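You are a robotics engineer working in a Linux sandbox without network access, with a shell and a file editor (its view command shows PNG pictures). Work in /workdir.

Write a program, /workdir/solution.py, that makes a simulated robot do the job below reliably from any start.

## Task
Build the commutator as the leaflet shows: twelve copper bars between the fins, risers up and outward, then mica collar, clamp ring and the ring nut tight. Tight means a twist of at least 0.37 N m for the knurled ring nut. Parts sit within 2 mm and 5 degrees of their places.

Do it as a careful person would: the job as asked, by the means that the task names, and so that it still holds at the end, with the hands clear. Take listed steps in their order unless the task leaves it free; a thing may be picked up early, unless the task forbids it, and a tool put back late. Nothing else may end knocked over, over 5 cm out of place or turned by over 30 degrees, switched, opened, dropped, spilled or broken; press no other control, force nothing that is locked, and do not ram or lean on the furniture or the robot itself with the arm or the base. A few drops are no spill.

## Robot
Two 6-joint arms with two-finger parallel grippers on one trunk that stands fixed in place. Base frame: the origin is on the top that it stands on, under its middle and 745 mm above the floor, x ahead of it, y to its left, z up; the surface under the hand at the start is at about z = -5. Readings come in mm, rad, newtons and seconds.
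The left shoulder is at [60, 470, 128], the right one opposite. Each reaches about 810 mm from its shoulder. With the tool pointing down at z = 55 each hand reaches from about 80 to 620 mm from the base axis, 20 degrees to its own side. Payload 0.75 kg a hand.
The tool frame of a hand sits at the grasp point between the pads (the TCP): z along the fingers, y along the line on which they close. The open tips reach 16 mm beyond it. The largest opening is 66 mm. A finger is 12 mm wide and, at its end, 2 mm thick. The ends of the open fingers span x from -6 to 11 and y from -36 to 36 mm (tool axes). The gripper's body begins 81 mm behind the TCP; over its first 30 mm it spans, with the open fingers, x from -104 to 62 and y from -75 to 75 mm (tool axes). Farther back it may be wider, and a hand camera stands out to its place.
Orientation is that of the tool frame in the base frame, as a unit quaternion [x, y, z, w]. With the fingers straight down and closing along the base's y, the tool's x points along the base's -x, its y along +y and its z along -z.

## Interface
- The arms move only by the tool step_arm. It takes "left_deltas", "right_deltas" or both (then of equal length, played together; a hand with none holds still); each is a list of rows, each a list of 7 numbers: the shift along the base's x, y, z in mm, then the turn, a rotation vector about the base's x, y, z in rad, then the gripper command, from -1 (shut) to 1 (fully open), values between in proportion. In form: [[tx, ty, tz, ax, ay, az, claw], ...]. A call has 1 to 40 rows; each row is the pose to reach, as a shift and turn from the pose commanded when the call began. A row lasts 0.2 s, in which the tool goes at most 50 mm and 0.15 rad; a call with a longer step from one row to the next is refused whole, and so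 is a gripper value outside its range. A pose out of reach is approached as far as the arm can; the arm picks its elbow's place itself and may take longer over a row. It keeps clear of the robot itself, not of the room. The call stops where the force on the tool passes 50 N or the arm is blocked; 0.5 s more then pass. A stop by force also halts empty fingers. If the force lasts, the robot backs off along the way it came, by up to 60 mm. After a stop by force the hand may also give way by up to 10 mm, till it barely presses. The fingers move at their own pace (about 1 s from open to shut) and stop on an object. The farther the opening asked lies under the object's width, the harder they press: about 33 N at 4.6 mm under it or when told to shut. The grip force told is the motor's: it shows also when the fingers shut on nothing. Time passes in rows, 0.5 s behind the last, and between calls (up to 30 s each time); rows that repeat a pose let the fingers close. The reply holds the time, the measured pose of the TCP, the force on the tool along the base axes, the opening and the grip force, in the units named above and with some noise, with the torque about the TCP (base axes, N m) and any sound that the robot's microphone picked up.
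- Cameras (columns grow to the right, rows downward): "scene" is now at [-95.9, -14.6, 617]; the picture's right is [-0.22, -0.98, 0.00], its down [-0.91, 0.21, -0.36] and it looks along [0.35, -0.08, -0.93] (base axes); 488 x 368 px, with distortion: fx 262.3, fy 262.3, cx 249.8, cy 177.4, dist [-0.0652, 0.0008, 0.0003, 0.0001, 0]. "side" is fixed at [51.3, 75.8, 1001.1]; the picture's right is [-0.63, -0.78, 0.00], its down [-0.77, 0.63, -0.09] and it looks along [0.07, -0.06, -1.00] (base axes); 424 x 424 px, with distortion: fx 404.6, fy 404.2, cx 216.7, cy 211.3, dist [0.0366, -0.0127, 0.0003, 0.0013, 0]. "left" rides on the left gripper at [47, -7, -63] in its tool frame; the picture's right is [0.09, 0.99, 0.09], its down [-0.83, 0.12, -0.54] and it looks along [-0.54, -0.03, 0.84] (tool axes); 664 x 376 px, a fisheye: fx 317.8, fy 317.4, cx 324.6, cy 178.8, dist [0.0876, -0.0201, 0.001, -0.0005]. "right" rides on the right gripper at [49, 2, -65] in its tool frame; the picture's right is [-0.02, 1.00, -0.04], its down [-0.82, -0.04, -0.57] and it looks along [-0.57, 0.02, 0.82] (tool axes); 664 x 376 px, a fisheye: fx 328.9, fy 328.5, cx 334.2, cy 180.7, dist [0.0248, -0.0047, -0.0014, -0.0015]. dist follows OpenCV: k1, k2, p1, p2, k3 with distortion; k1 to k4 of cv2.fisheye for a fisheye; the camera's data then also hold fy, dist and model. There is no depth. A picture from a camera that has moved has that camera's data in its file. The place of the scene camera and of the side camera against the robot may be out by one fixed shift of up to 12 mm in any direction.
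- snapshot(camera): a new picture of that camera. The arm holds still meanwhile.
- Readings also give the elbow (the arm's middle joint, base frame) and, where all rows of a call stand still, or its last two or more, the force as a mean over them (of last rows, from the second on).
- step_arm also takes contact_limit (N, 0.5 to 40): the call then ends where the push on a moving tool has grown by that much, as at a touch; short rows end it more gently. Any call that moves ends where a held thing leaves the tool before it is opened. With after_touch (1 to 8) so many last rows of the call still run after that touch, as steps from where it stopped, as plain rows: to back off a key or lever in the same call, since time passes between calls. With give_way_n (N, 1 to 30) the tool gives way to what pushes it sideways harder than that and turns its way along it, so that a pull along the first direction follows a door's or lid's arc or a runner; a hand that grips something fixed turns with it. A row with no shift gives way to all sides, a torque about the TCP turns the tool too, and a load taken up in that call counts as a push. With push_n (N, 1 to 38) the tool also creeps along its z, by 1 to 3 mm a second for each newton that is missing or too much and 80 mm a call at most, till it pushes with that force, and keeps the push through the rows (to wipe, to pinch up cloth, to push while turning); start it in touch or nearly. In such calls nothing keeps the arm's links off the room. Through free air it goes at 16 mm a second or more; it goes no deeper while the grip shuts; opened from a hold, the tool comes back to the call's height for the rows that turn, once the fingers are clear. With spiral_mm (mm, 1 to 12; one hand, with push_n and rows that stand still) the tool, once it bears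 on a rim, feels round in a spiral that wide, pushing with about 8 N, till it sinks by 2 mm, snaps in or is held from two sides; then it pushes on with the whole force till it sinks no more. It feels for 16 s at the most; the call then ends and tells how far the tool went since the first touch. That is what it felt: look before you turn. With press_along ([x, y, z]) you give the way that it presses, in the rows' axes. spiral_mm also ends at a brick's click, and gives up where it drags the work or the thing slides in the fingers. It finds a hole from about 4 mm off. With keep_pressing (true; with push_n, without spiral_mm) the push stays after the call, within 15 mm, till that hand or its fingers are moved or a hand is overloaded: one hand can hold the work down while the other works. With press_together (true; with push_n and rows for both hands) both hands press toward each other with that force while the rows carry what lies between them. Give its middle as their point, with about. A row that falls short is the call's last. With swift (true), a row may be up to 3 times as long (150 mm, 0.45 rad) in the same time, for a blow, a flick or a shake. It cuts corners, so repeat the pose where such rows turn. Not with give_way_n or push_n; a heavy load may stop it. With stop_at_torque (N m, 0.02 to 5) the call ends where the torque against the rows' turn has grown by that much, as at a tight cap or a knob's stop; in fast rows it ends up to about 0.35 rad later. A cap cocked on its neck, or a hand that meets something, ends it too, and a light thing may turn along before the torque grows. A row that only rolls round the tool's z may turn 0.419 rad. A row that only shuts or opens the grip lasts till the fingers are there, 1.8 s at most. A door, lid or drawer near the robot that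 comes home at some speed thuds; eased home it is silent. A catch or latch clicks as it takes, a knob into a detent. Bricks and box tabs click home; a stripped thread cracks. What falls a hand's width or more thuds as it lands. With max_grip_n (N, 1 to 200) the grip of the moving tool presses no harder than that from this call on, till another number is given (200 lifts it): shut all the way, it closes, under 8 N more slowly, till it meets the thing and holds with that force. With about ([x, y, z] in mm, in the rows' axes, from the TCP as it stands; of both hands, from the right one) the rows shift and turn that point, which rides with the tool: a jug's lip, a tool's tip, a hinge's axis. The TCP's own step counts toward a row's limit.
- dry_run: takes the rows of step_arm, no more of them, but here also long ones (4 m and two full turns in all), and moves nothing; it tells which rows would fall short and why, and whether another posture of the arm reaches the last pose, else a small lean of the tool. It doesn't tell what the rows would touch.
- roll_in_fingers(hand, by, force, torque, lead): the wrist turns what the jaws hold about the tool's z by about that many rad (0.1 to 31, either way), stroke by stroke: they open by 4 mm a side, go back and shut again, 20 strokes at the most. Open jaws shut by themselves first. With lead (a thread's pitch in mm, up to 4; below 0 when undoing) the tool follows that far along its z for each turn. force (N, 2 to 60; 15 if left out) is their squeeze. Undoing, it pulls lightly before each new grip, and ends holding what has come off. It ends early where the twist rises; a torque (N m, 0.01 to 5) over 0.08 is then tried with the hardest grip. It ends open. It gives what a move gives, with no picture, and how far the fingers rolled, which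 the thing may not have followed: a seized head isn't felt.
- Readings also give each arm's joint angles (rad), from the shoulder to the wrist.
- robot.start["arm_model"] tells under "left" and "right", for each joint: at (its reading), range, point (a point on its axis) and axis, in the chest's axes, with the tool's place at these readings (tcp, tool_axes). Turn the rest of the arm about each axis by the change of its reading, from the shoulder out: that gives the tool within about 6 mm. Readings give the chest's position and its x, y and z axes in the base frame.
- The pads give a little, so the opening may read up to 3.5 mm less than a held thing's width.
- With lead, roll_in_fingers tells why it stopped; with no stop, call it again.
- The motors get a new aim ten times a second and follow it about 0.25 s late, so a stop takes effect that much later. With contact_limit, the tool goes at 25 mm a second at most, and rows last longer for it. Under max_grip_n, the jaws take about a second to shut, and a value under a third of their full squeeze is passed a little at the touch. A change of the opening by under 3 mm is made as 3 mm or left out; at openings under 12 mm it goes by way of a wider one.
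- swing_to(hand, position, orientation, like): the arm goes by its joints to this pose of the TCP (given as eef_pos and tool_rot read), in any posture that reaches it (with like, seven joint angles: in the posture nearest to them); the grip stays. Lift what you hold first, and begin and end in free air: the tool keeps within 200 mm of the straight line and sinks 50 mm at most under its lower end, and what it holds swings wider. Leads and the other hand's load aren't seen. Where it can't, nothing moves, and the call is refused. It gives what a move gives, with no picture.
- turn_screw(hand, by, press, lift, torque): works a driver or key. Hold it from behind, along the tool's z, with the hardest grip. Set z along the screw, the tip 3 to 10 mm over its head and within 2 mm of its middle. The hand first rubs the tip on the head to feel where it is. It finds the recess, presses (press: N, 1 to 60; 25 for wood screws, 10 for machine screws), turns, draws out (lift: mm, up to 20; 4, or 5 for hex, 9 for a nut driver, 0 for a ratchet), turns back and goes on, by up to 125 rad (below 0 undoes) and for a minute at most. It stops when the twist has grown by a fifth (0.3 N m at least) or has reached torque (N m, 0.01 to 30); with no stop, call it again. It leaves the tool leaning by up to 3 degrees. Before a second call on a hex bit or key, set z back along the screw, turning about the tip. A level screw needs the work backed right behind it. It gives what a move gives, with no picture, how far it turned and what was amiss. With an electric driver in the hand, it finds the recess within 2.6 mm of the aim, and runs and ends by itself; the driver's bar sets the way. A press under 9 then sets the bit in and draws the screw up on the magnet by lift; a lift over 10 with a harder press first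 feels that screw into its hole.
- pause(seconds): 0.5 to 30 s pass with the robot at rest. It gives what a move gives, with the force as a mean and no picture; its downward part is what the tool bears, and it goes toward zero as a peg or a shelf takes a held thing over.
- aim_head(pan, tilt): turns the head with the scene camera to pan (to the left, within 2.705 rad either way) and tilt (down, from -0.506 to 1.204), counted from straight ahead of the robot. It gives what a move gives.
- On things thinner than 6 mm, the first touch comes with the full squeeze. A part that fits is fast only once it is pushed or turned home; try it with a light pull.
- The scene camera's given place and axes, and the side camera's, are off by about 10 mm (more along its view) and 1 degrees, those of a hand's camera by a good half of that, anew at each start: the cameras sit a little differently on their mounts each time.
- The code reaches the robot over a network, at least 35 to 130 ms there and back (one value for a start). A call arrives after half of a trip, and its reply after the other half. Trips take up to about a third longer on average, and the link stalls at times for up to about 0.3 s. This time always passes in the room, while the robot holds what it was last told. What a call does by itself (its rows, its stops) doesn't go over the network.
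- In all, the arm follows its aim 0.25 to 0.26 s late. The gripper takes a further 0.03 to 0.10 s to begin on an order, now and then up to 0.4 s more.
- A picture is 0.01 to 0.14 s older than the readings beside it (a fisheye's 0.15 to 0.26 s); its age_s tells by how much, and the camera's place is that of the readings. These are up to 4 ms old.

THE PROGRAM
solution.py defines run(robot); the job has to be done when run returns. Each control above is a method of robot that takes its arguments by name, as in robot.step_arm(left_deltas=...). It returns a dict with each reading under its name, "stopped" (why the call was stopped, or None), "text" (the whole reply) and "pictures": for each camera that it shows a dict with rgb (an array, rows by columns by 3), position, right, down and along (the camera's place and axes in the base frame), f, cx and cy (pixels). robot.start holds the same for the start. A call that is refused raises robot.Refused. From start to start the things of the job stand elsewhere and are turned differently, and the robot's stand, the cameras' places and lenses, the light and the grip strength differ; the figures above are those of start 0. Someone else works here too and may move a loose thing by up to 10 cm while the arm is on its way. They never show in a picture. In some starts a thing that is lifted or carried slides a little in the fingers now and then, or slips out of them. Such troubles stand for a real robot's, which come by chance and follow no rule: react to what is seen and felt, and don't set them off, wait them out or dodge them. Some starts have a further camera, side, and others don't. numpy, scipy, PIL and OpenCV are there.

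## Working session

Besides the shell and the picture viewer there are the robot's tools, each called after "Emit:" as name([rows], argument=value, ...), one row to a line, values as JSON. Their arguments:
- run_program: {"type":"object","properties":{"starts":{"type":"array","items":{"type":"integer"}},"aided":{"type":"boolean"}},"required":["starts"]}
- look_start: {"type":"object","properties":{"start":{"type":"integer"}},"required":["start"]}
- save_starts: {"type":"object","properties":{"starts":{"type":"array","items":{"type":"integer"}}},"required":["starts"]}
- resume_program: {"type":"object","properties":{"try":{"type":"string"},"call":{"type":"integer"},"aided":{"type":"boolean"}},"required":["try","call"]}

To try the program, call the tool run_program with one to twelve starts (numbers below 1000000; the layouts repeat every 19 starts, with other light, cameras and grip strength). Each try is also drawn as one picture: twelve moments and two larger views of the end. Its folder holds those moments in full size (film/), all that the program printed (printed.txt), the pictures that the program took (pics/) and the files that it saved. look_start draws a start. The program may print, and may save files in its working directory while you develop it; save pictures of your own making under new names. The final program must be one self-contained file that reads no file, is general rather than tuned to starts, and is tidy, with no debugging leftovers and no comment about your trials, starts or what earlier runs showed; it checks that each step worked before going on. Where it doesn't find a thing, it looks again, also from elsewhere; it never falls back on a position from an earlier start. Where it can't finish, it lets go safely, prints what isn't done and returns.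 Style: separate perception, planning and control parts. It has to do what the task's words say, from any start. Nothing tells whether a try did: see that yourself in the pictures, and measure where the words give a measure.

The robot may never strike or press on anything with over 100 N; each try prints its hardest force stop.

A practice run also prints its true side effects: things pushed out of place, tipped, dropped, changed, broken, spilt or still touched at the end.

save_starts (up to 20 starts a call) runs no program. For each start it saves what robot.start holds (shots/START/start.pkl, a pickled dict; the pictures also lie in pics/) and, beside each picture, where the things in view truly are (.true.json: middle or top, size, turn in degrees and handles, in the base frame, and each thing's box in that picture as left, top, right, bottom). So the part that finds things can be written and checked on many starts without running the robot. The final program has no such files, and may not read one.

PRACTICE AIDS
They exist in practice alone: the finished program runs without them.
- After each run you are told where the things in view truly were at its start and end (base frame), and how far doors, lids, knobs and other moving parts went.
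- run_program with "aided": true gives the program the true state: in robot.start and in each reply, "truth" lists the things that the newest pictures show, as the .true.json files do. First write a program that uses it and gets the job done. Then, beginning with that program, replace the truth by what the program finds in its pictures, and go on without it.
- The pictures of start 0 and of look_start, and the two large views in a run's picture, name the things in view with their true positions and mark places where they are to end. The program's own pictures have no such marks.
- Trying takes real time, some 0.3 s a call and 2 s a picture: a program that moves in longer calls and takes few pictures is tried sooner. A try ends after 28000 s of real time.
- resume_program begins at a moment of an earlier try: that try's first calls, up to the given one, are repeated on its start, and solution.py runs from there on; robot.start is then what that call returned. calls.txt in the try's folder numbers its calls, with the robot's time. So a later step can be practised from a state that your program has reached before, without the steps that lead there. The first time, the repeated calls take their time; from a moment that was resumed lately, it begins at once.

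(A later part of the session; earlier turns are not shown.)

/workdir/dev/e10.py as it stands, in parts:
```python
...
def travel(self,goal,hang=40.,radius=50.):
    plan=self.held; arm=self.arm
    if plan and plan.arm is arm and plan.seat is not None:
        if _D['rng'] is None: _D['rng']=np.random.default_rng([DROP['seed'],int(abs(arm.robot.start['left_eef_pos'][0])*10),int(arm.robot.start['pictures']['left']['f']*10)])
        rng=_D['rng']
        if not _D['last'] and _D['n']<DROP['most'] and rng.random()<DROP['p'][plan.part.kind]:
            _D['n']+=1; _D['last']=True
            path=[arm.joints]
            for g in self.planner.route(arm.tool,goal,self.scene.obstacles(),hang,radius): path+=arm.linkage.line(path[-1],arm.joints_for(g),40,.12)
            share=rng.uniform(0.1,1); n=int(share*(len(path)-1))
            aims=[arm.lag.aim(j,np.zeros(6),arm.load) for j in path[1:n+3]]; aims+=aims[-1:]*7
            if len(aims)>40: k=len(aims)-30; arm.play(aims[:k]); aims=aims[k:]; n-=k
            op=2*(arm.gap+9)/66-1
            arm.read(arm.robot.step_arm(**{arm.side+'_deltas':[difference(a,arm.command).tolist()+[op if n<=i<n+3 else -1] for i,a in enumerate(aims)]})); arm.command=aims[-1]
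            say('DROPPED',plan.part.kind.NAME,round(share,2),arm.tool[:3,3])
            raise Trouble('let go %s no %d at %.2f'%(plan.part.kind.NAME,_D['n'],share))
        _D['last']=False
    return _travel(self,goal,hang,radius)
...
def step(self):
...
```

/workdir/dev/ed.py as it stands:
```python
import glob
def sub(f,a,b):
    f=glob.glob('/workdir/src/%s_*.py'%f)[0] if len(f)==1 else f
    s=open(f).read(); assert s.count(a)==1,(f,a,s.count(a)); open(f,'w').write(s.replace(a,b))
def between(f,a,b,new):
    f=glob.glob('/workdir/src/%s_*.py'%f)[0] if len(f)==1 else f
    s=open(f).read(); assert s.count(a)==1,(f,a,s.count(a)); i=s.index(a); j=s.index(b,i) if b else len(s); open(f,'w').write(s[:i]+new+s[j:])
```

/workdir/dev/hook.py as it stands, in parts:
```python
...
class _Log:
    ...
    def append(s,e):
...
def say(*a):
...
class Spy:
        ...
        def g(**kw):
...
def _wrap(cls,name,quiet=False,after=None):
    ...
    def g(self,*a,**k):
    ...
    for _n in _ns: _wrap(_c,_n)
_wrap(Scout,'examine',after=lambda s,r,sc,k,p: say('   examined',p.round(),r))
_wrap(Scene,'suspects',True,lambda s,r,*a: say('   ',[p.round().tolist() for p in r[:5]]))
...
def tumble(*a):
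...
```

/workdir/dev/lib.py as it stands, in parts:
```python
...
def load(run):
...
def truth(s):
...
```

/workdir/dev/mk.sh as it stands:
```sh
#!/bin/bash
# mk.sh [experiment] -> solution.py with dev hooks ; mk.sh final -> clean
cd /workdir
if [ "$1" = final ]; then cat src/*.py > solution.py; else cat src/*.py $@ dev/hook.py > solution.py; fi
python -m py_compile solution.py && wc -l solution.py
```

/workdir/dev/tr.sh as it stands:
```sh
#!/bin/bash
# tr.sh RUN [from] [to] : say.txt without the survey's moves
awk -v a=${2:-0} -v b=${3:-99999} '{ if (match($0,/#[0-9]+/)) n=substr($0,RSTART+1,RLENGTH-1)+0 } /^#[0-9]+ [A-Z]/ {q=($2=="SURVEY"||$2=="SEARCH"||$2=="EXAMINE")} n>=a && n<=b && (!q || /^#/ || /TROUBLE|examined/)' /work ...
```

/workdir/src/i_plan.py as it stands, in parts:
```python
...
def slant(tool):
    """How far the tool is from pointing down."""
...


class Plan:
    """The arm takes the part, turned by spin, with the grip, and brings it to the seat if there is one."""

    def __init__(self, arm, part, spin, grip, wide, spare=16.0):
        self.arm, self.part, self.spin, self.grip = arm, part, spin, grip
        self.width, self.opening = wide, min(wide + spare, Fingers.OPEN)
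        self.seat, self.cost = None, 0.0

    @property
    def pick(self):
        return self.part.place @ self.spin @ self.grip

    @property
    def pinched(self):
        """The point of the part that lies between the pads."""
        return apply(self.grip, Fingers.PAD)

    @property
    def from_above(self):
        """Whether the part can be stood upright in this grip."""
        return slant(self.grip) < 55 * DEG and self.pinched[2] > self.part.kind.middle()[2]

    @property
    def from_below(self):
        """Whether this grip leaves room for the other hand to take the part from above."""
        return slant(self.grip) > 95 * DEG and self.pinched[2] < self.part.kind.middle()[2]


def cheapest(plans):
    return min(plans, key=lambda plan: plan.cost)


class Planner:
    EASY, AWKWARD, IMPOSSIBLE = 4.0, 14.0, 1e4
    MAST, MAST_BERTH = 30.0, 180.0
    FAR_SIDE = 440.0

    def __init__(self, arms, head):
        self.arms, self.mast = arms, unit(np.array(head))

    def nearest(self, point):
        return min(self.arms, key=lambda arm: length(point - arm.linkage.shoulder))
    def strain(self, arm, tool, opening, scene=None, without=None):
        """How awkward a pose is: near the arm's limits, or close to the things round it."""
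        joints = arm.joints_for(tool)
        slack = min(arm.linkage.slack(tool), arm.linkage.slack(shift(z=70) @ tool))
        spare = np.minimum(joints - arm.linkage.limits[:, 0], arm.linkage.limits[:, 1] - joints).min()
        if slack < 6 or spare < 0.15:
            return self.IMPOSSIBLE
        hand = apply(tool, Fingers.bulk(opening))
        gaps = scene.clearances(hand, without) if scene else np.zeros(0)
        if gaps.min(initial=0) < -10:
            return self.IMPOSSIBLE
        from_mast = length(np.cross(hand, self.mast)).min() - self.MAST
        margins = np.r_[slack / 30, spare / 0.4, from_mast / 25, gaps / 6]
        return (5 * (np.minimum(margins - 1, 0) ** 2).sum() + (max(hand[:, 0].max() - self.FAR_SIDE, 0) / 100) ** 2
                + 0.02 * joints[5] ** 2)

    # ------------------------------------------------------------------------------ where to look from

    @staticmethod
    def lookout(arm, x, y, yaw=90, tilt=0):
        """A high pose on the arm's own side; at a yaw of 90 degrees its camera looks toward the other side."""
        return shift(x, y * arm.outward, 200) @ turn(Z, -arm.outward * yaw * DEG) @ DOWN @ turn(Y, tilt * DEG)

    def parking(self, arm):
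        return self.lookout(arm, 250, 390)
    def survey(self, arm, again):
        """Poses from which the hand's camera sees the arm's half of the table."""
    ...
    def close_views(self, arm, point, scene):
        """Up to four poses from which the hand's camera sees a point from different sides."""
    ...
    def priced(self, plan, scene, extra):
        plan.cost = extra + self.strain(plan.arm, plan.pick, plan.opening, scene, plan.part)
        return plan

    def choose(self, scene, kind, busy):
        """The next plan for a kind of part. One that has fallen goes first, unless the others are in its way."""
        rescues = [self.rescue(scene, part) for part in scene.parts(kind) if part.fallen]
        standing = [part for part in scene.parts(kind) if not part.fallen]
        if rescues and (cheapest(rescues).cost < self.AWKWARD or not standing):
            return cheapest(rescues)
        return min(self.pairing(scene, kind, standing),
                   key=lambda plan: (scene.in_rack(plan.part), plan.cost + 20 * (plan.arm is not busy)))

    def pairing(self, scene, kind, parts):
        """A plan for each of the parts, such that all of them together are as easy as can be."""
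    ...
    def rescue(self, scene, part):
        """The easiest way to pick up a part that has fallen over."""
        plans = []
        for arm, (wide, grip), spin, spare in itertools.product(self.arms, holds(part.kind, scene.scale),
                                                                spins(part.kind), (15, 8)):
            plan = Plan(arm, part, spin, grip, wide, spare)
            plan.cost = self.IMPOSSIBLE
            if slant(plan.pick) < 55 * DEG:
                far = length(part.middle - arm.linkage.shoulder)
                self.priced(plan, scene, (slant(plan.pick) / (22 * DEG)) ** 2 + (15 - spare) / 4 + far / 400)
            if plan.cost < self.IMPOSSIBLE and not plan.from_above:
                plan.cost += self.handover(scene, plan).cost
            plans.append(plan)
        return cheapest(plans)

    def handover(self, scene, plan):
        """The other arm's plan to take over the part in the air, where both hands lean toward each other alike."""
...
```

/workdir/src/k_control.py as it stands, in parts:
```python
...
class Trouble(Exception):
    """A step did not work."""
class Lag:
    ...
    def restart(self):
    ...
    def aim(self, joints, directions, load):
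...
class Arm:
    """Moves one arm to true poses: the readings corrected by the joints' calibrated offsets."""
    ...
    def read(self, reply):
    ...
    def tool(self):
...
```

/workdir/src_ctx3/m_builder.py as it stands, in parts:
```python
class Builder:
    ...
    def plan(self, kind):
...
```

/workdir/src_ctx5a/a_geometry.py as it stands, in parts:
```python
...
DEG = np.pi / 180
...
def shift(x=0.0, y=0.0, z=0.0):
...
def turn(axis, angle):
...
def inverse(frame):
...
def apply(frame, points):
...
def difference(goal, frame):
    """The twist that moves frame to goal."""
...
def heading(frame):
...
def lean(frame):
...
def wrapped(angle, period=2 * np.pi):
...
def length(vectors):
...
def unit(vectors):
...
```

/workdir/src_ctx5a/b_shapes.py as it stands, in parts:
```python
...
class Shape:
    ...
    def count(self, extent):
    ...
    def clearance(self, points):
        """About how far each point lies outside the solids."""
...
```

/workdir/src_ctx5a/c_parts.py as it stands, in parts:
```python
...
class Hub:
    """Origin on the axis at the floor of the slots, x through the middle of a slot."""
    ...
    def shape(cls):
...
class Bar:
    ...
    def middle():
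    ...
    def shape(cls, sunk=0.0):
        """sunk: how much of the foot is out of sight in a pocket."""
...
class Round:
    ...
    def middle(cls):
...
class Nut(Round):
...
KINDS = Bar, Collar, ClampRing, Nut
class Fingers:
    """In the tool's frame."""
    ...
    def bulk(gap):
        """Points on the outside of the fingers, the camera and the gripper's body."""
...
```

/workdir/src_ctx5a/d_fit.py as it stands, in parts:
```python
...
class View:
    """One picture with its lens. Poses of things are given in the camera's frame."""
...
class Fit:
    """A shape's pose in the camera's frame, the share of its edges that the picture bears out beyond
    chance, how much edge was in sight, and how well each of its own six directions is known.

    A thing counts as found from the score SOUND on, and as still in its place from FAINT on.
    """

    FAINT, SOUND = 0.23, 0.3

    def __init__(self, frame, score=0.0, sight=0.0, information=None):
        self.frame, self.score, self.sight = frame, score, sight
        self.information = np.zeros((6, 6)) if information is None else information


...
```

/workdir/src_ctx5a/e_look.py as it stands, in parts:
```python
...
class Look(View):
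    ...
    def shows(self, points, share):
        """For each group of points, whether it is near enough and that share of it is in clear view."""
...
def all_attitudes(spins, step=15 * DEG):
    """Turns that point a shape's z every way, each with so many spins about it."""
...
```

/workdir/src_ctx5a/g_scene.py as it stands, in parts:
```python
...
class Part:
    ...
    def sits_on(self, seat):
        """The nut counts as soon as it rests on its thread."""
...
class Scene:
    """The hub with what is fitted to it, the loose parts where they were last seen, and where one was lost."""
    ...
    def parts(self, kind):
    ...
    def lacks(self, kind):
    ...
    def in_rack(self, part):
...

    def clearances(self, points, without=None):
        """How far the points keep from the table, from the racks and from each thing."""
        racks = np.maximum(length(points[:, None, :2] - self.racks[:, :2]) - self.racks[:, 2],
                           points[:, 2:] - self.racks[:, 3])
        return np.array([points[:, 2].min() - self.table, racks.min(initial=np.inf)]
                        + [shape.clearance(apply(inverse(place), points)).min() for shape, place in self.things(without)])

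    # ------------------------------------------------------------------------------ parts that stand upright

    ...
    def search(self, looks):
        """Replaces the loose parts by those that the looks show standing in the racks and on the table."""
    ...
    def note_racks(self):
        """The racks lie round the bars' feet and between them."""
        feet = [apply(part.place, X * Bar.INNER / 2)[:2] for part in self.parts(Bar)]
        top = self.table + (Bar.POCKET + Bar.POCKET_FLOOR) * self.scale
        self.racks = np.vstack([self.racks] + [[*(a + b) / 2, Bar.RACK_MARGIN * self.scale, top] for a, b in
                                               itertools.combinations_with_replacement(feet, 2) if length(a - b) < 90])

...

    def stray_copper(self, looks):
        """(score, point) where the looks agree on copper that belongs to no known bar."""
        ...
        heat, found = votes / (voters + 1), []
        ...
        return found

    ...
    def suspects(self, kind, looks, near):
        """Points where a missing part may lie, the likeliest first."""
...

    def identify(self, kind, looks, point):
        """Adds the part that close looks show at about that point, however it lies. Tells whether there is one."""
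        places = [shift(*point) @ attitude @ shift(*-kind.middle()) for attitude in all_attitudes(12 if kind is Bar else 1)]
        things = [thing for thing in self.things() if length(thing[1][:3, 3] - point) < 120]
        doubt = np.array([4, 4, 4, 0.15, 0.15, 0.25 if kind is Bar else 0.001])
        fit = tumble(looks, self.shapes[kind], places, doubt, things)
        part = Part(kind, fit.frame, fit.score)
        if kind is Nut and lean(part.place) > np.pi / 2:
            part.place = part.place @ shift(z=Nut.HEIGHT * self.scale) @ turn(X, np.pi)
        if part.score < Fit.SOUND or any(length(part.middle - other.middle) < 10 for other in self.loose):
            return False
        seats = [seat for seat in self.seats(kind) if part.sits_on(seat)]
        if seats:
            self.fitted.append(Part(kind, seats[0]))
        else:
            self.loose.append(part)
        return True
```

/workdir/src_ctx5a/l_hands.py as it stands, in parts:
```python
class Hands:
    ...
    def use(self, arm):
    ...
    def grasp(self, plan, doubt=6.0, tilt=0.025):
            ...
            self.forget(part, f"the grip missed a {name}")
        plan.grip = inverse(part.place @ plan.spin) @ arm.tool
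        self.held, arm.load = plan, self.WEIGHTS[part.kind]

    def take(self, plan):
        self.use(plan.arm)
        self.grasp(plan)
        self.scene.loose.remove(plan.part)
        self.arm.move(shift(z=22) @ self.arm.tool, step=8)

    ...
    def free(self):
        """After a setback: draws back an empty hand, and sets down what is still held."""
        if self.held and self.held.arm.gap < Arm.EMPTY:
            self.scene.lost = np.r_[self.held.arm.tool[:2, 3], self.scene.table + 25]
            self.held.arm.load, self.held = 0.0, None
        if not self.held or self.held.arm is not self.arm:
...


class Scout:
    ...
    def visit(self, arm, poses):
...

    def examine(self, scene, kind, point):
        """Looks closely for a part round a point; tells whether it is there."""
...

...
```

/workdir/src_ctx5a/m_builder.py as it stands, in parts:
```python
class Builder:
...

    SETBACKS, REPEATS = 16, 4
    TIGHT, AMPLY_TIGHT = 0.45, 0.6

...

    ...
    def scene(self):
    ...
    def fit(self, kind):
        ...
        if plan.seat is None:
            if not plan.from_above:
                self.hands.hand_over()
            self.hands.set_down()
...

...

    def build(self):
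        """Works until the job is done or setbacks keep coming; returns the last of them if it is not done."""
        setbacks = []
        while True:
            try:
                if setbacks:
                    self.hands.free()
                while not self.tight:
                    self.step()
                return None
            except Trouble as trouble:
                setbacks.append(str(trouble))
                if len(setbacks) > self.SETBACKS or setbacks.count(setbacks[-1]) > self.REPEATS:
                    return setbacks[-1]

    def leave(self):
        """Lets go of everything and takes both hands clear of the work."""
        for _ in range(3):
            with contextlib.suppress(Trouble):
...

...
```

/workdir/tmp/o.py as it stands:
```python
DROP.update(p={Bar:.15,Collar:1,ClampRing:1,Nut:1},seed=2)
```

```bash
cd /workdir && python - <<'E'
exec(open('dev/ed.py').read())
between('i','class Plan:','def cheapest','''class Plan:
    """The arm takes the part, turned by spin, with the grip, and brings it to the seat if there is one.

    A part that is held from above can be stood upright; one that is held from below can be handed over.
    """

    def __init__(self, arm, part, spin, grip, wide, spare=16.0):
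        self.arm, self.part, self.spin, self.grip = arm, part, spin, grip
        self.width, self.opening = wide, min(wide + spare, Fingers.OPEN)
        self.seat, self.cost = None, 0.0
        self.pinched = apply(grip, Fingers.PAD)
        high = self.pinched[2] > part.kind.middle()[2]
        self.from_above, self.from_below = high and slant(grip) < 55 * DEG, not high and slant(grip) > 95 * DEG

    @property
    def pick(self):
        return self.part.place @ self.spin @ self.grip

    def close_at(self, tool):
        """Notes the grip that comes of closing the fingers at this pose, which centres the part between them."""
        grip = inverse(self.part.place @ self.spin) @ tool
        self.grip = grip @ shift(y=apply(inverse(grip), self.pinched)[1])


''')
sub('i','''        self.arms, self.mast = arms, unit(np.array(head))
''','''        self.arms, self.mast = arms, unit(np.array(head))
        self.tried = np.zeros((0, 4, 4))
''')
sub('i','''        gaps = scene.clearances(hand, without) if scene else np.zeros(0)
        if gaps.min(initial=0) < -10:
''','''        gaps = scene.clearances(hand, without) if scene else np.zeros(0)
        if gaps.min(initial=0) < 0:
''')
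sub('i','''        plan.cost = extra + self.strain(plan.arm, plan.pick, plan.opening, scene, plan.part)
        return plan
''','''        """A pick that has been tried before, and is still called for, costs more."""
        repeats = np.all(np.abs(self.tried - plan.pick) < [0.15, 0.15, 0.15, 6], axis=(1, 2)).sum()
        plan.cost = extra + 6 * repeats + self.strain(plan.arm, plan.pick, plan.opening, scene, plan.part)
        return plan

    def note(self, plan):
        self.tried = np.concatenate([self.tried, [plan.pick]])
''')
sub('i','''                plan.cost += self.handover(scene, plan).cost
''','''                plan.cost += self.handover(scene, plan).cost if plan.from_below else self.DETOUR
''')
sub('i','''    EASY, AWKWARD, IMPOSSIBLE = 4.0, 14.0, 1e4''','''    EASY, DETOUR, AWKWARD, IMPOSSIBLE = 4.0, 6.0, 15.0, 1e4''')
sub('i','''        """The easiest way to pick up a part that has fallen over."""''','''        """The easiest way to pick up a part that has fallen over, if only to lay it down in a better place."""''')
sub('m','''            if not plan.from_above:
''','''            if plan.from_below:
''')
sub('l','''        plan.grip = inverse(part.place @ plan.spin) @ arm.tool
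''','''        plan.close_at(arm.tool)
''')
sub('l','''        self.use(plan.arm)
        self.grasp(plan)
''','''        self.use(plan.arm)
        self.planner.note(plan)
        self.grasp(plan)
''')
sub('l','''            self.scene.lost = np.r_[self.held.arm.tool[:2, 3], self.scene.table + 25]
''','''            self.scene.lost = self.scene.landing(self.held.arm.tool[:2, 3])
''')
between('l','    def examine(self',None,'''    def examine(self, scene, kind, points):
        """Looks closely round each point that is within reach, and yields what is most like the part there."""
        for point in points:
            arm = self.planner.nearest(point)
            views = self.planner.close_views(arm, point, scene)
            if len(views) > 1:
                looks = self.visit(arm, views)
                closer = [spot for spot in scene.suspects(kind, looks, point) if length(spot - point) < 35]
                yield from (scene.identify(kind, looks, spot) for spot in closer[:1] + [point])

    def seek(self, scene, kind):
        """Finds a missing part: first among all that stands upright, then wherever something like it shows."""
        near = Part(kind, scene.seats(kind)[0]).middle if scene.lost is None else scene.lost
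        looks = self.survey()
        scene.search(looks)
        scene.loose = [part for part in scene.loose if part.kind is not kind or length(part.middle - near) > 20]
        scene.lost = None
        if scene.lacks(kind):
            points, best = scene.suspects(kind, looks, near), Part(kind, None, 0.0)
            for part in itertools.islice(self.examine(scene, kind, points[:3] + [near] + points[3:]), 14):
                best = max(best, part, key=lambda candidate: candidate.score)
                if best.score > Fit.SURE:
                    break
            if best.score < Fit.SOUND:
                raise Trouble(f"a {kind.NAME} is not to be found")
            scene.add(best)


''')
between('g','    def identify(self',None,'''    def identify(self, kind, looks, point):
        """The part as close looks show it at about that point, however it lies. One that is known scores nothing."""
        places = [shift(*point) @ attitude @ shift(*-kind.middle()) for attitude in all_attitudes(12 if kind is Bar else 1)]
        things = [thing for thing in self.things() if length(thing[1][:3, 3] - point) < 120]
        doubt = np.array([4, 4, 4, 0.15, 0.15, 0.25 if kind is Bar else 0.001])
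        fit = tumble(looks, self.shapes[kind], places, doubt, things)
        part = Part(kind, fit.frame, fit.score)
        if kind is Nut and lean(part.place) > np.pi / 2:
            part.place = part.place @ shift(z=Nut.HEIGHT * self.scale) @ turn(X, np.pi)
        part.score *= all(length(part.middle - other.middle) > 10 for other in self.loose)
        return part

    def add(self, part):
        seats = [seat for seat in self.seats(part.kind) if part.sits_on(seat)]
        if seats:
            self.fitted.append(Part(part.kind, seats[0]))
        else:
            self.loose.append(part)


''')
sub('g','''    def stray_copper(self, looks):''','''    def landing(self, spot):
        """About where a part first lands that falls over this spot of the table."""
        obstacles = self.obstacles()
        under = length(obstacles[:, :2] - spot) < obstacles[:, 2] - Hub.SHAFT
        return np.r_[spot, obstacles[under, 3].max(initial=self.table) + 15]

    def stray_copper(self, looks):''')
sub('g','''for part in self.parts(Bar)]
        top =''','''for part in filter(self.in_rack, self.loose)]
        top =''')
sub('d','''    A thing counts as found from the score SOUND on, and as still in its place from FAINT on.
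''','''    A thing counts as still in its place from the score FAINT on, as found from SOUND on, and from SURE on
    there is no need to search any further.
''')
sub('d','FAINT, SOUND = 0.23, 0.3','FAINT, SOUND, SURE = 0.23, 0.3, 0.38')
between('m','    def build(self):','    def leave','''    def build(self):
        """Works until the job is done or setbacks keep coming; returns what stood in the way if it is not done."""
        setbacks, steps = [], iter(range(self.STEPS))
        while True:
            try:
                if setbacks:
                    self.hands.free()
                for _ in steps:
                    self.step()
                    if self.tight:
                        return None
                return "the work makes no headway"
            except Trouble as trouble:
                setbacks.append(str(trouble))
                if len(setbacks) > self.SETBACKS or setbacks.count(setbacks[-1]) > self.REPEATS:
                    return setbacks[-1]

''')
sub('m','SETBACKS, REPEATS = 16, 4','STEPS, SETBACKS, REPEATS = 70, 16, 4')
sub('dev/hook.py',"_wrap(Scout,'examine',after=lambda s,r,sc,k,p: say('   examined',p.round(),r))","_wrap(Planner,'close_views',after=lambda s,r,a,p,sc: say('   examined',p.round(),len(r)))")
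sub('dev/e10.py',"""            arm.read(arm.robot.step_arm(**{arm.side+'_deltas':[difference(a,arm.command).tolist()+[op if n<=i<n+3 else -1] for i,a in enumerate(aims)]})); arm.command=aims[-1]
""","""            r=arm.robot.step_arm(**{arm.side+'_deltas':[difference(a,arm.command).tolist()+[op if n<=i<n+3 else -1] for i,a in enumerate(aims)]}); arm.read(r); arm.command=aims[-1]
            if r['stopped']: arm.lag.restart(); arm.command=arm.lag.aim(arm.joints,np.zeros(6),arm.load)
""")
E
sed -i 's/\$2=="EXAMINE"/$2=="CLOSE_VIEWS"/' dev/tr.sh
grep -h "commanded pose is now" -A4 runs/016*/say.txt | grep -v twist | cut -c1-200 | head -30
```

```text
   #490 step_arm ['stopped in row 12 (right hand): the torque grew by the amount asked; the commanded pose is now the measured one']
   #490 roll 280.8 q5 52.6 tq -0.22 gap 45.1 F [-0.1, -0.2, -0.2] pad [325.2 -65.   89.4]
   #491 roll 1.0 q5 52.6 tq 0.25 gap 45.1 F [1.1, 0.9, 0.1] pad [325.2 -65.   89.4]
   #492 roll 1.0 q5 52.6 tq 0.65 gap 45.1 F [1.6, -0.3, 0.9] pad [325.2 -65.   89.4]
   #493 roll 1.0 q5 53.4 tq 0.84 gap 45.1 F [1.5, -1.4, 0.8] pad [325.2 -64.9  89.4]
--
   #573 step_arm ['stopped in row 10 (right hand): the torque grew by the amount asked; the commanded pose is now the measured one']
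   #573 roll 280.3 q5 -66.9 tq -0.28 gap 43.7 F [0.2, 2.9, 2.0] pad [208.1 -23.2  82.8]
   #574 roll 1.0 q5 -66.9 tq -0.03 gap 43.6 F [1.6, 2.4, 1.2] pad [208.1 -23.1  82.8]
   #575 roll 1.0 q5 -66.9 tq 0.42 gap 43.6 F [1.7, 1.8, 1.4] pad [208.1 -23.1  82.8]
   #576 roll 1.0 q5 -66.5 tq 0.8 gap 43.7 F [1.8, 1.9, -0.1] pad [207.9 -23.1  82.8]
--
   #600 step_arm ['stopped in row 3 (right hand): the torque grew by the amount asked; the commanded pose is now the measured one']
   #600 roll 280.6 q5 -146.4 tq -0.33 gap 45.0 F [0.6, 2.3, 1.7] pad [208.7 -25.3  83.9]
   #601 roll 1.0 q5 -146.5 tq 0.01 gap 44.9 F [1.0, 2.0, 1.2] pad [208.7 -25.3  83.9]
   #602 roll 1.0 q5 -146.5 tq 0.44 gap 44.9 F [1.8, 1.5, 0.7] pad [208.7 -25.3  83.9]
   #603 roll 1.0 q5 -145.7 tq 0.51 gap 44.9 F [2.2, 1.7, 0.5] pad [208.7 -25.2  83.9]
--
   #625 step_arm ['stopped in row 3 (right hand): the torque grew by the amount asked; the commanded pose is now the measured one']
   #625 roll 280.5 q5 -146.6 tq -0.35 gap 44.9 F [0.2, 2.4, 0.4] pad [209.3 -24.4  84.5]
   #626 roll 1.0 q5 -146.7 tq -0.12 gap 44.9 F [0.9, 1.4, 0.3] pad [209.3 -24.4  84.5]
   #627 roll 1.0 q5 -146.6 tq 0.4 gap 44.9 F [1.3, 2.0, 0.0] pad [209.3 -24.4  84.5]
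   #628 roll 1.0 q5 -145.7 tq 0.5 gap 44.9 F [2.2, 1.6, 0.4] pad [209.4 -24.3  84.5]
--
   #650 step_arm ['stopped in row 3 (right hand): the torque grew by the amount asked; the commanded pose is now the measured one']
   #650 roll 280.5 q5 -146.3 tq -0.36 gap 44.9 F [0.6, 2.4, 0.7] pad [209.1 -24.7  84. ]
   #651 roll 1.0 q5 -146.4 tq -0.08 gap 44.8 F [1.2, 2.7, 0.8] pad [209.1 -24.7  84. ]
   #652 roll 1.0 q5 -146.4 tq 0.38 gap 44.8 F [1.5, 2.0, 1.6] pad [209.1 -24.7  84. ]
   #653 roll 1.0 q5 -145.5 tq 0.54 gap 44.9 F [1.0, 1.9, -0.4] pad [209.3 -24.6  84. ]
--
```

```bash
cd /workdir && du -sh runs; df -h . | tail -1; for f in runs/*/say.txt; do if grep -q "SEARCH" $f; then echo -n "$(basename $(dirname $f)) "; fi; done; echo; grep -m1 -B2 -A4 SEARCH runs/016_start15/say.txt; python - <<'E'
exec(open('dev/lib.py').read())
print([ (t['name'],t['centre']) for t in truth(18)][-8:]); print(truth(18)[0])
E
```

```text
4.9G	runs
/dev/vda        252G  6.5G   75G   8% /
011_start31 011_start6 012_start6 013_start6 014_start1 015_start13 015_start14 015_start2 015_start3 016_start10 016_start11 016_start12 016_start15 016_start16 016_start17 016_start4 016_start5 016_start8 016_start9 017_start11 017_start13 017_start16 017_start2 017_start4 017_start9 018_start11 018_start16 018_start2 018_start9 019_start16 019_start2 020_start11 020_start15 021_start2 021_start9 022_start13 022_start16 022_start4 022_start9 
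   #59 find 2007 score 0.52 sight 977 [278.6  48.7  21.6  -0.3   0.3   9.7] vs exp [ 0.7 -0.4 -0.1 -0.4 -0.3  0.1]
   cal True [277.6  49.1  21.5   0.    0.    9.6] 1.0451 [array([ 0.7,  0.3, -0.5, -2.6, -2.2, -0.4]), array([ 0.5, -0.2,  0.2, -0.7, -3.7,  0.9])]
#59 SEARCH 
    copper bar [237.9 243.    3.6   0.    0.   11.6] 0.51 *
    copper bar [168.7 231.    3.5   0.    0.   -2.2] 0.52 *
    copper bar [ 225.  -233.5    3.3    0.     0.   -19.9] 0.51 *
    copper bar [ 246.6 -144.7    3.3    0.     0.   -13.7] 0.49 *
[('copper bar', [136.0, -239.0, 21.0]), ('copper bar', [238.0, -195.0, 21.0]), ('copper bar', [217.0, -233.0, 21.0]), ('copper bar', [196.0, -272.0, 21.0]), ('mica collar', [412.0, 108.0, 0.0]), ('steel clamp ring', [400.0, -151.0, 2.0]), ('knurled ring nut', [390.0, -247.0, -3.0]), ('pocket block', [285.0, 192.0, -1.0])]
{'name': 'copper bar', 'centre': [269.0, 242.0, 21.0], 'size': [27.0, 21.0, 49.0], 'yaw': -17.0, 'tilt': 0, 'foot_top_z': [-4.0, 45.0], 'box': [594, 2, 640, 43]}
```

```bash
cd /workdir && cat > dev/plans.py <<'E'
# plans.py runs... : the planner's choices on the recorded scenes
import sys,re; exec(open('/workdir/dev/lib.py').read())
KN={k.NAME:k for k in KINDS}
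def fromfr(s):
    v=[float(x) for x in s.split()]; return shift(*v[:3])@turn(Z,v[5]*DEG)
def scene_of(run):
    d=sorted(glob.glob('/workdir/runs/%s*'%run))[0]; st=pickle.load(open('/workdir/shots/%s/start.pkl'%d.split('start')[-1],'rb'))
    class Rb: start=st
    arms=[Arm(Rb,s) for s in('left','right')]
    t=open(d+'/say.txt').read(); a,b=t.split('SEARCH',1)
    m=re.findall(r'cal True \[(.*?)\] ([\d.]+) \[array\(\[(.*?)\]\), array\(\[(.*?)\]\)',a)[-1]
    sc=Scene(fromfr(m[0]),float(m[1]))
    for arm,o in zip(arms,m[2:]): arm.offsets=np.array(eval(o))*DEG; arm.mount=inverse(arm.reading)@View(st['pictures'][arm.side]).given
    for l in b.split('\n')[1:]:
        m=re.match(r'\s+([a-z ]+) \[(.*?)\] [\d.]+',l)
        if not m: break
        if sc.lacks(KN[m[1]]): sc.loose.append(Part(KN[m[1]],fromfr(m[2])))
    sc.note_racks()
    return sc,Planner(arms,st['pictures']['scene']['position'])
if __name__=='__main__':
  for run in sys.argv[1:]:
    sc,P=scene_of(run); arm=P.arms[0]; out=[]; g=[]
    for kind in [Bar]*12+[Collar,ClampRing,Nut]:
        p=P.choose(sc,kind,arm); arm=p.arm; g.append(sc.clearances(apply(p.pick,Fingers.bulk(p.opening)),p.part).min()); assert kind is not Bar or sc.in_rack(p.part)
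        out.append('%s%.0f/%d'%(arm.side[0],p.cost,round(slant(p.grip)/DEG))); sc.loose.remove(p.part); sc.fitted.append(Part(kind,p.seat)); P.note(p)
    print(run[9:],*out,'gaps %.0f'%min(g[:12]),np.round(g[12:]),flush=True)
E
python dev/plans.py 011_start31 013_start6 014_start1 015_start13 015_start14 015_start2 015_start3 016_start10 > tmp/b.txt & python dev/plans.py 016_start11 016_start12 016_start15 016_start16 016_start17 016_start4 016_start5 016_start8 016_start9; wait; cat tmp/b.txt
```

```text
11 l5/0 l5/0 l5/0 l6/0 l6/15 l7/15 r5/0 r5/0 r5/0 r5/0 r5/0 r5/0 r6/0 l6/0 r8/0 gaps 22 [ 6. 10.  3.]
12 l6/0 l6/15 l6/15 l6/15 l6/15 l7/15 r4/0 r4/0 r5/0 r5/0 r5/0 r5/0 r5/0 l9/15 r14/0 gaps 20 [6. 9. 4.]
15 l5/0 l5/0 l5/0 l5/0 l5/0 l5/0 r5/0 r6/0 r6/0 r6/0 r6/15 r6/15 l6/0 r7/15 r10/15 gaps 22 [7. 9. 2.]
16 l5/0 l5/0 l5/0 l5/0 l6/0 l6/15 r5/0 r5/0 r5/0 r5/0 r5/0 r5/0 l7/0 r7/0 r9/0 gaps 21 [4. 9. 3.]
17 l5/0 l5/0 l5/0 l5/0 l6/0 l6/15 r5/0 r5/0 r5/0 r6/0 r6/0 r6/15 r9/15 l7/0 r9/0 gaps 21 [ 5. 10.  2.]
4 l6/0 l6/0 l6/0 l6/15 l6/15 l6/15 r5/0 r5/0 r5/0 r5/0 r5/0 r5/0 r7/0 l8/15 r9/0 gaps 15 [5. 8. 3.]
5 l6/0 l6/0 l6/0 l6/15 l6/15 l6/15 r5/0 r5/0 r5/0 r5/0 r5/0 r5/0 l8/15 r7/0 r11/0 gaps 21 [ 6. 10.  3.]
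8 l5/0 l5/0 l5/0 l5/0 l5/0 l5/0 r5/0 r5/0 r5/0 r5/0 r5/0 r5/0 r7/0 l6/0 r8/0 gaps 21 [ 6. 10.  3.]
9 l4/0 l4/0 l4/0 l4/0 l4/0 l5/0 r5/0 r5/0 r6/0 r6/0 r6/0 r6/15 r8/15 r8/15 l8/0 gaps 21 [5. 8. 3.]
31 l6/0 l6/15 l6/15 l6/15 l6/15 l7/15 r4/0 r4/0 r5/0 r5/0 r5/0 r12/15 r5/0 l9/15 r7/0 gaps 20 [6. 9. 3.]
6 l5/0 l5/0 l5/0 l6/0 l6/0 l6/15 r5/0 r5/0 r5/0 r5/0 r5/0 r5/0 l7/15 r6/0 r8/0 gaps 20 [ 6. 10.  3.]
1 l5/0 l5/0 l5/0 l5/0 l5/0 l6/15 r5/0 r5/0 r5/0 r5/0 r5/0 r5/15 l6/0 r6/0 r9/0 gaps 13 [ 6. 10.  3.]
13 l5/0 l5/0 l5/0 l6/0 l6/0 l7/15 r5/0 r5/0 r5/0 r5/0 r5/0 r5/0 l6/0 r7/0 r7/0 gaps 20 [6. 9. 3.]
14 l5/0 l6/0 l6/0 l7/15 l8/30 l8/30 r4/0 r4/0 r5/0 r5/0 r5/0 r5/15 r6/0 l7/15 r7/0 gaps 14 [5. 8. 3.]
2 l5/0 l6/0 l6/0 l6/0 l6/15 l6/15 r4/0 r5/0 r5/0 r5/0 r5/0 r5/0 l8/15 r6/0 r7/0 gaps 22 [ 5. 10.  2.]
3 l5/0 l5/0 l5/0 l5/0 l5/0 l5/0 r5/0 r5/0 r5/0 r5/0 r5/0 r5/0 r6/0 r6/0 l8/0 gaps 22 [5. 9. 3.]
10 l6/15 l6/15 l6/15 l7/15 l7/15 r5/0 r5/0 r5/0 r5/0 r5/0 r6/0 r7/0 l9/15 r7/0 r8/0 gaps 20 [ 6. 11.  2.]
```

```bash
cd /workdir && python - <<'E'
exec(open('dev/ed.py').read())
sub('i','''        gaps = scene.clearances(hand, without) if scene else np.zeros(0)
        if gaps.min(initial=0) < 0:
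''','''        ground, gaps = scene.clearances(hand, without) if scene else (np.inf, np.zeros(0))
        if ground < -4 or gaps.min(initial=0) < 0:
''')
sub('i','from_mast / 25, gaps / 6]','from_mast / 25, ground / 6, gaps / 6]')
between('g','    def clearances','    # ------','''    def clearances(self, points, without=None):
        """How far the points keep from the table with its racks, and from each thing."""
        racks = np.maximum(length(points[:, None, :2] - self.racks[:, :2]) - self.racks[:, 2],
                           points[:, 2:] - self.racks[:, 3])
        gaps = [shape.clearance(apply(inverse(place), points)).min() for shape, place in self.things(without)]
        return racks.min(initial=points[:, 2].min() - self.table), np.array(gaps)

''')
sub('i','''        return min(self.pairing(scene, kind, standing),
                   key=lambda plan: (scene.in_rack(plan.part), plan.cost + 20 * (plan.arm is not busy)))
''','''        best = min(self.pairing(scene, kind, standing),
                   key=lambda plan: (scene.in_rack(plan.part), plan.cost + 20 * (plan.arm is not busy)))
        return best if best.cost < self.IMPOSSIBLE else self.rescue(scene, best.part)
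''')
E
cat > tmp/t2.py <<'E'
__name__='x'; exec(open('dev/plans.py').read())
sc,P=scene_of('022_start9')
sc.loose=[p for p in sc.loose if p.kind is not Bar]
for s in sc.seats(Bar):
    if abs(wrapped(heading(s)+171*DEG))>.2: sc.fitted.append(Part(Bar,s))
st,LOG=load('022_start9')
f=[kw for k,kw,r,n in LOG if k=='fit' and n==704][0]
part=Part(Bar,f['args'][0]); sc.loose.append(part); print(part.place)
for i in range(3):
    t=time.time(); p=P.rescue(sc,part); print(p.arm.side,p.cost,slant(p.grip)/DEG,slant(p.pick)/DEG,p.pinched,p.width,p.opening,p.from_above,p.from_below,sc.clearances(apply(p.pick,Fingers.bulk(p.opening)),part),time.time()-t); P.note(p)
E
python tmp/t2.py
```

```text
[[  0.049  -0.986  -0.161 155.893]
 [ -0.003  -0.161   0.987  97.862]
 [ -0.999  -0.048  -0.011   5.471]
 [  0.      0.      0.      1.   ]]
left 17.94312381696578 65.0 25.75809646597585 [-2.     0.    40.962] 20.51538 35.51538 False False (np.float64(-2.194972276275003), array([  4.533,  58.497,  51.496,  26.921,  24.587,  24.435,  39.502,  62.925,  71.838,  74.641,  73.983,  63.26 , 325.797, 119.629, 158.694])) 0.09216833114624023
left 18.512124108432495 45.0 45.686715782698094 [-2.     0.    40.962] 20.51538 35.51538 True False (np.float64(-2.909101187332797), array([  3.851,  68.565,  56.489,  33.91 ,  29.325,  26.829,  37.964,  69.527,  80.895, 101.266, 102.494,  81.881, 387.198, 124.844, 227.293])) 0.08964133262634277
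left 19.712797348857194 85.0 6.246819139571506 [-2.     0.    40.962] 20.51538 35.51538 False False (np.float64(-3.5382735938834564), array([  5.397,  45.209,  32.229,  15.227,   9.328,  16.876,  39.365,  43.427,  47.082,  47.489,  46.992,  46.992, 286.213, 116.704, 126.405])) 0.0900266170501709
```

```bash
cd /workdir && sed -i 's/p.part).min()); assert/p.part)[0]); assert/' dev/plans.py; rm -rf runs/00[1-9]_* runs/010_*; dev/mk.sh dev/e10.py tmp/o.py
```

```text
2024 solution.py
```

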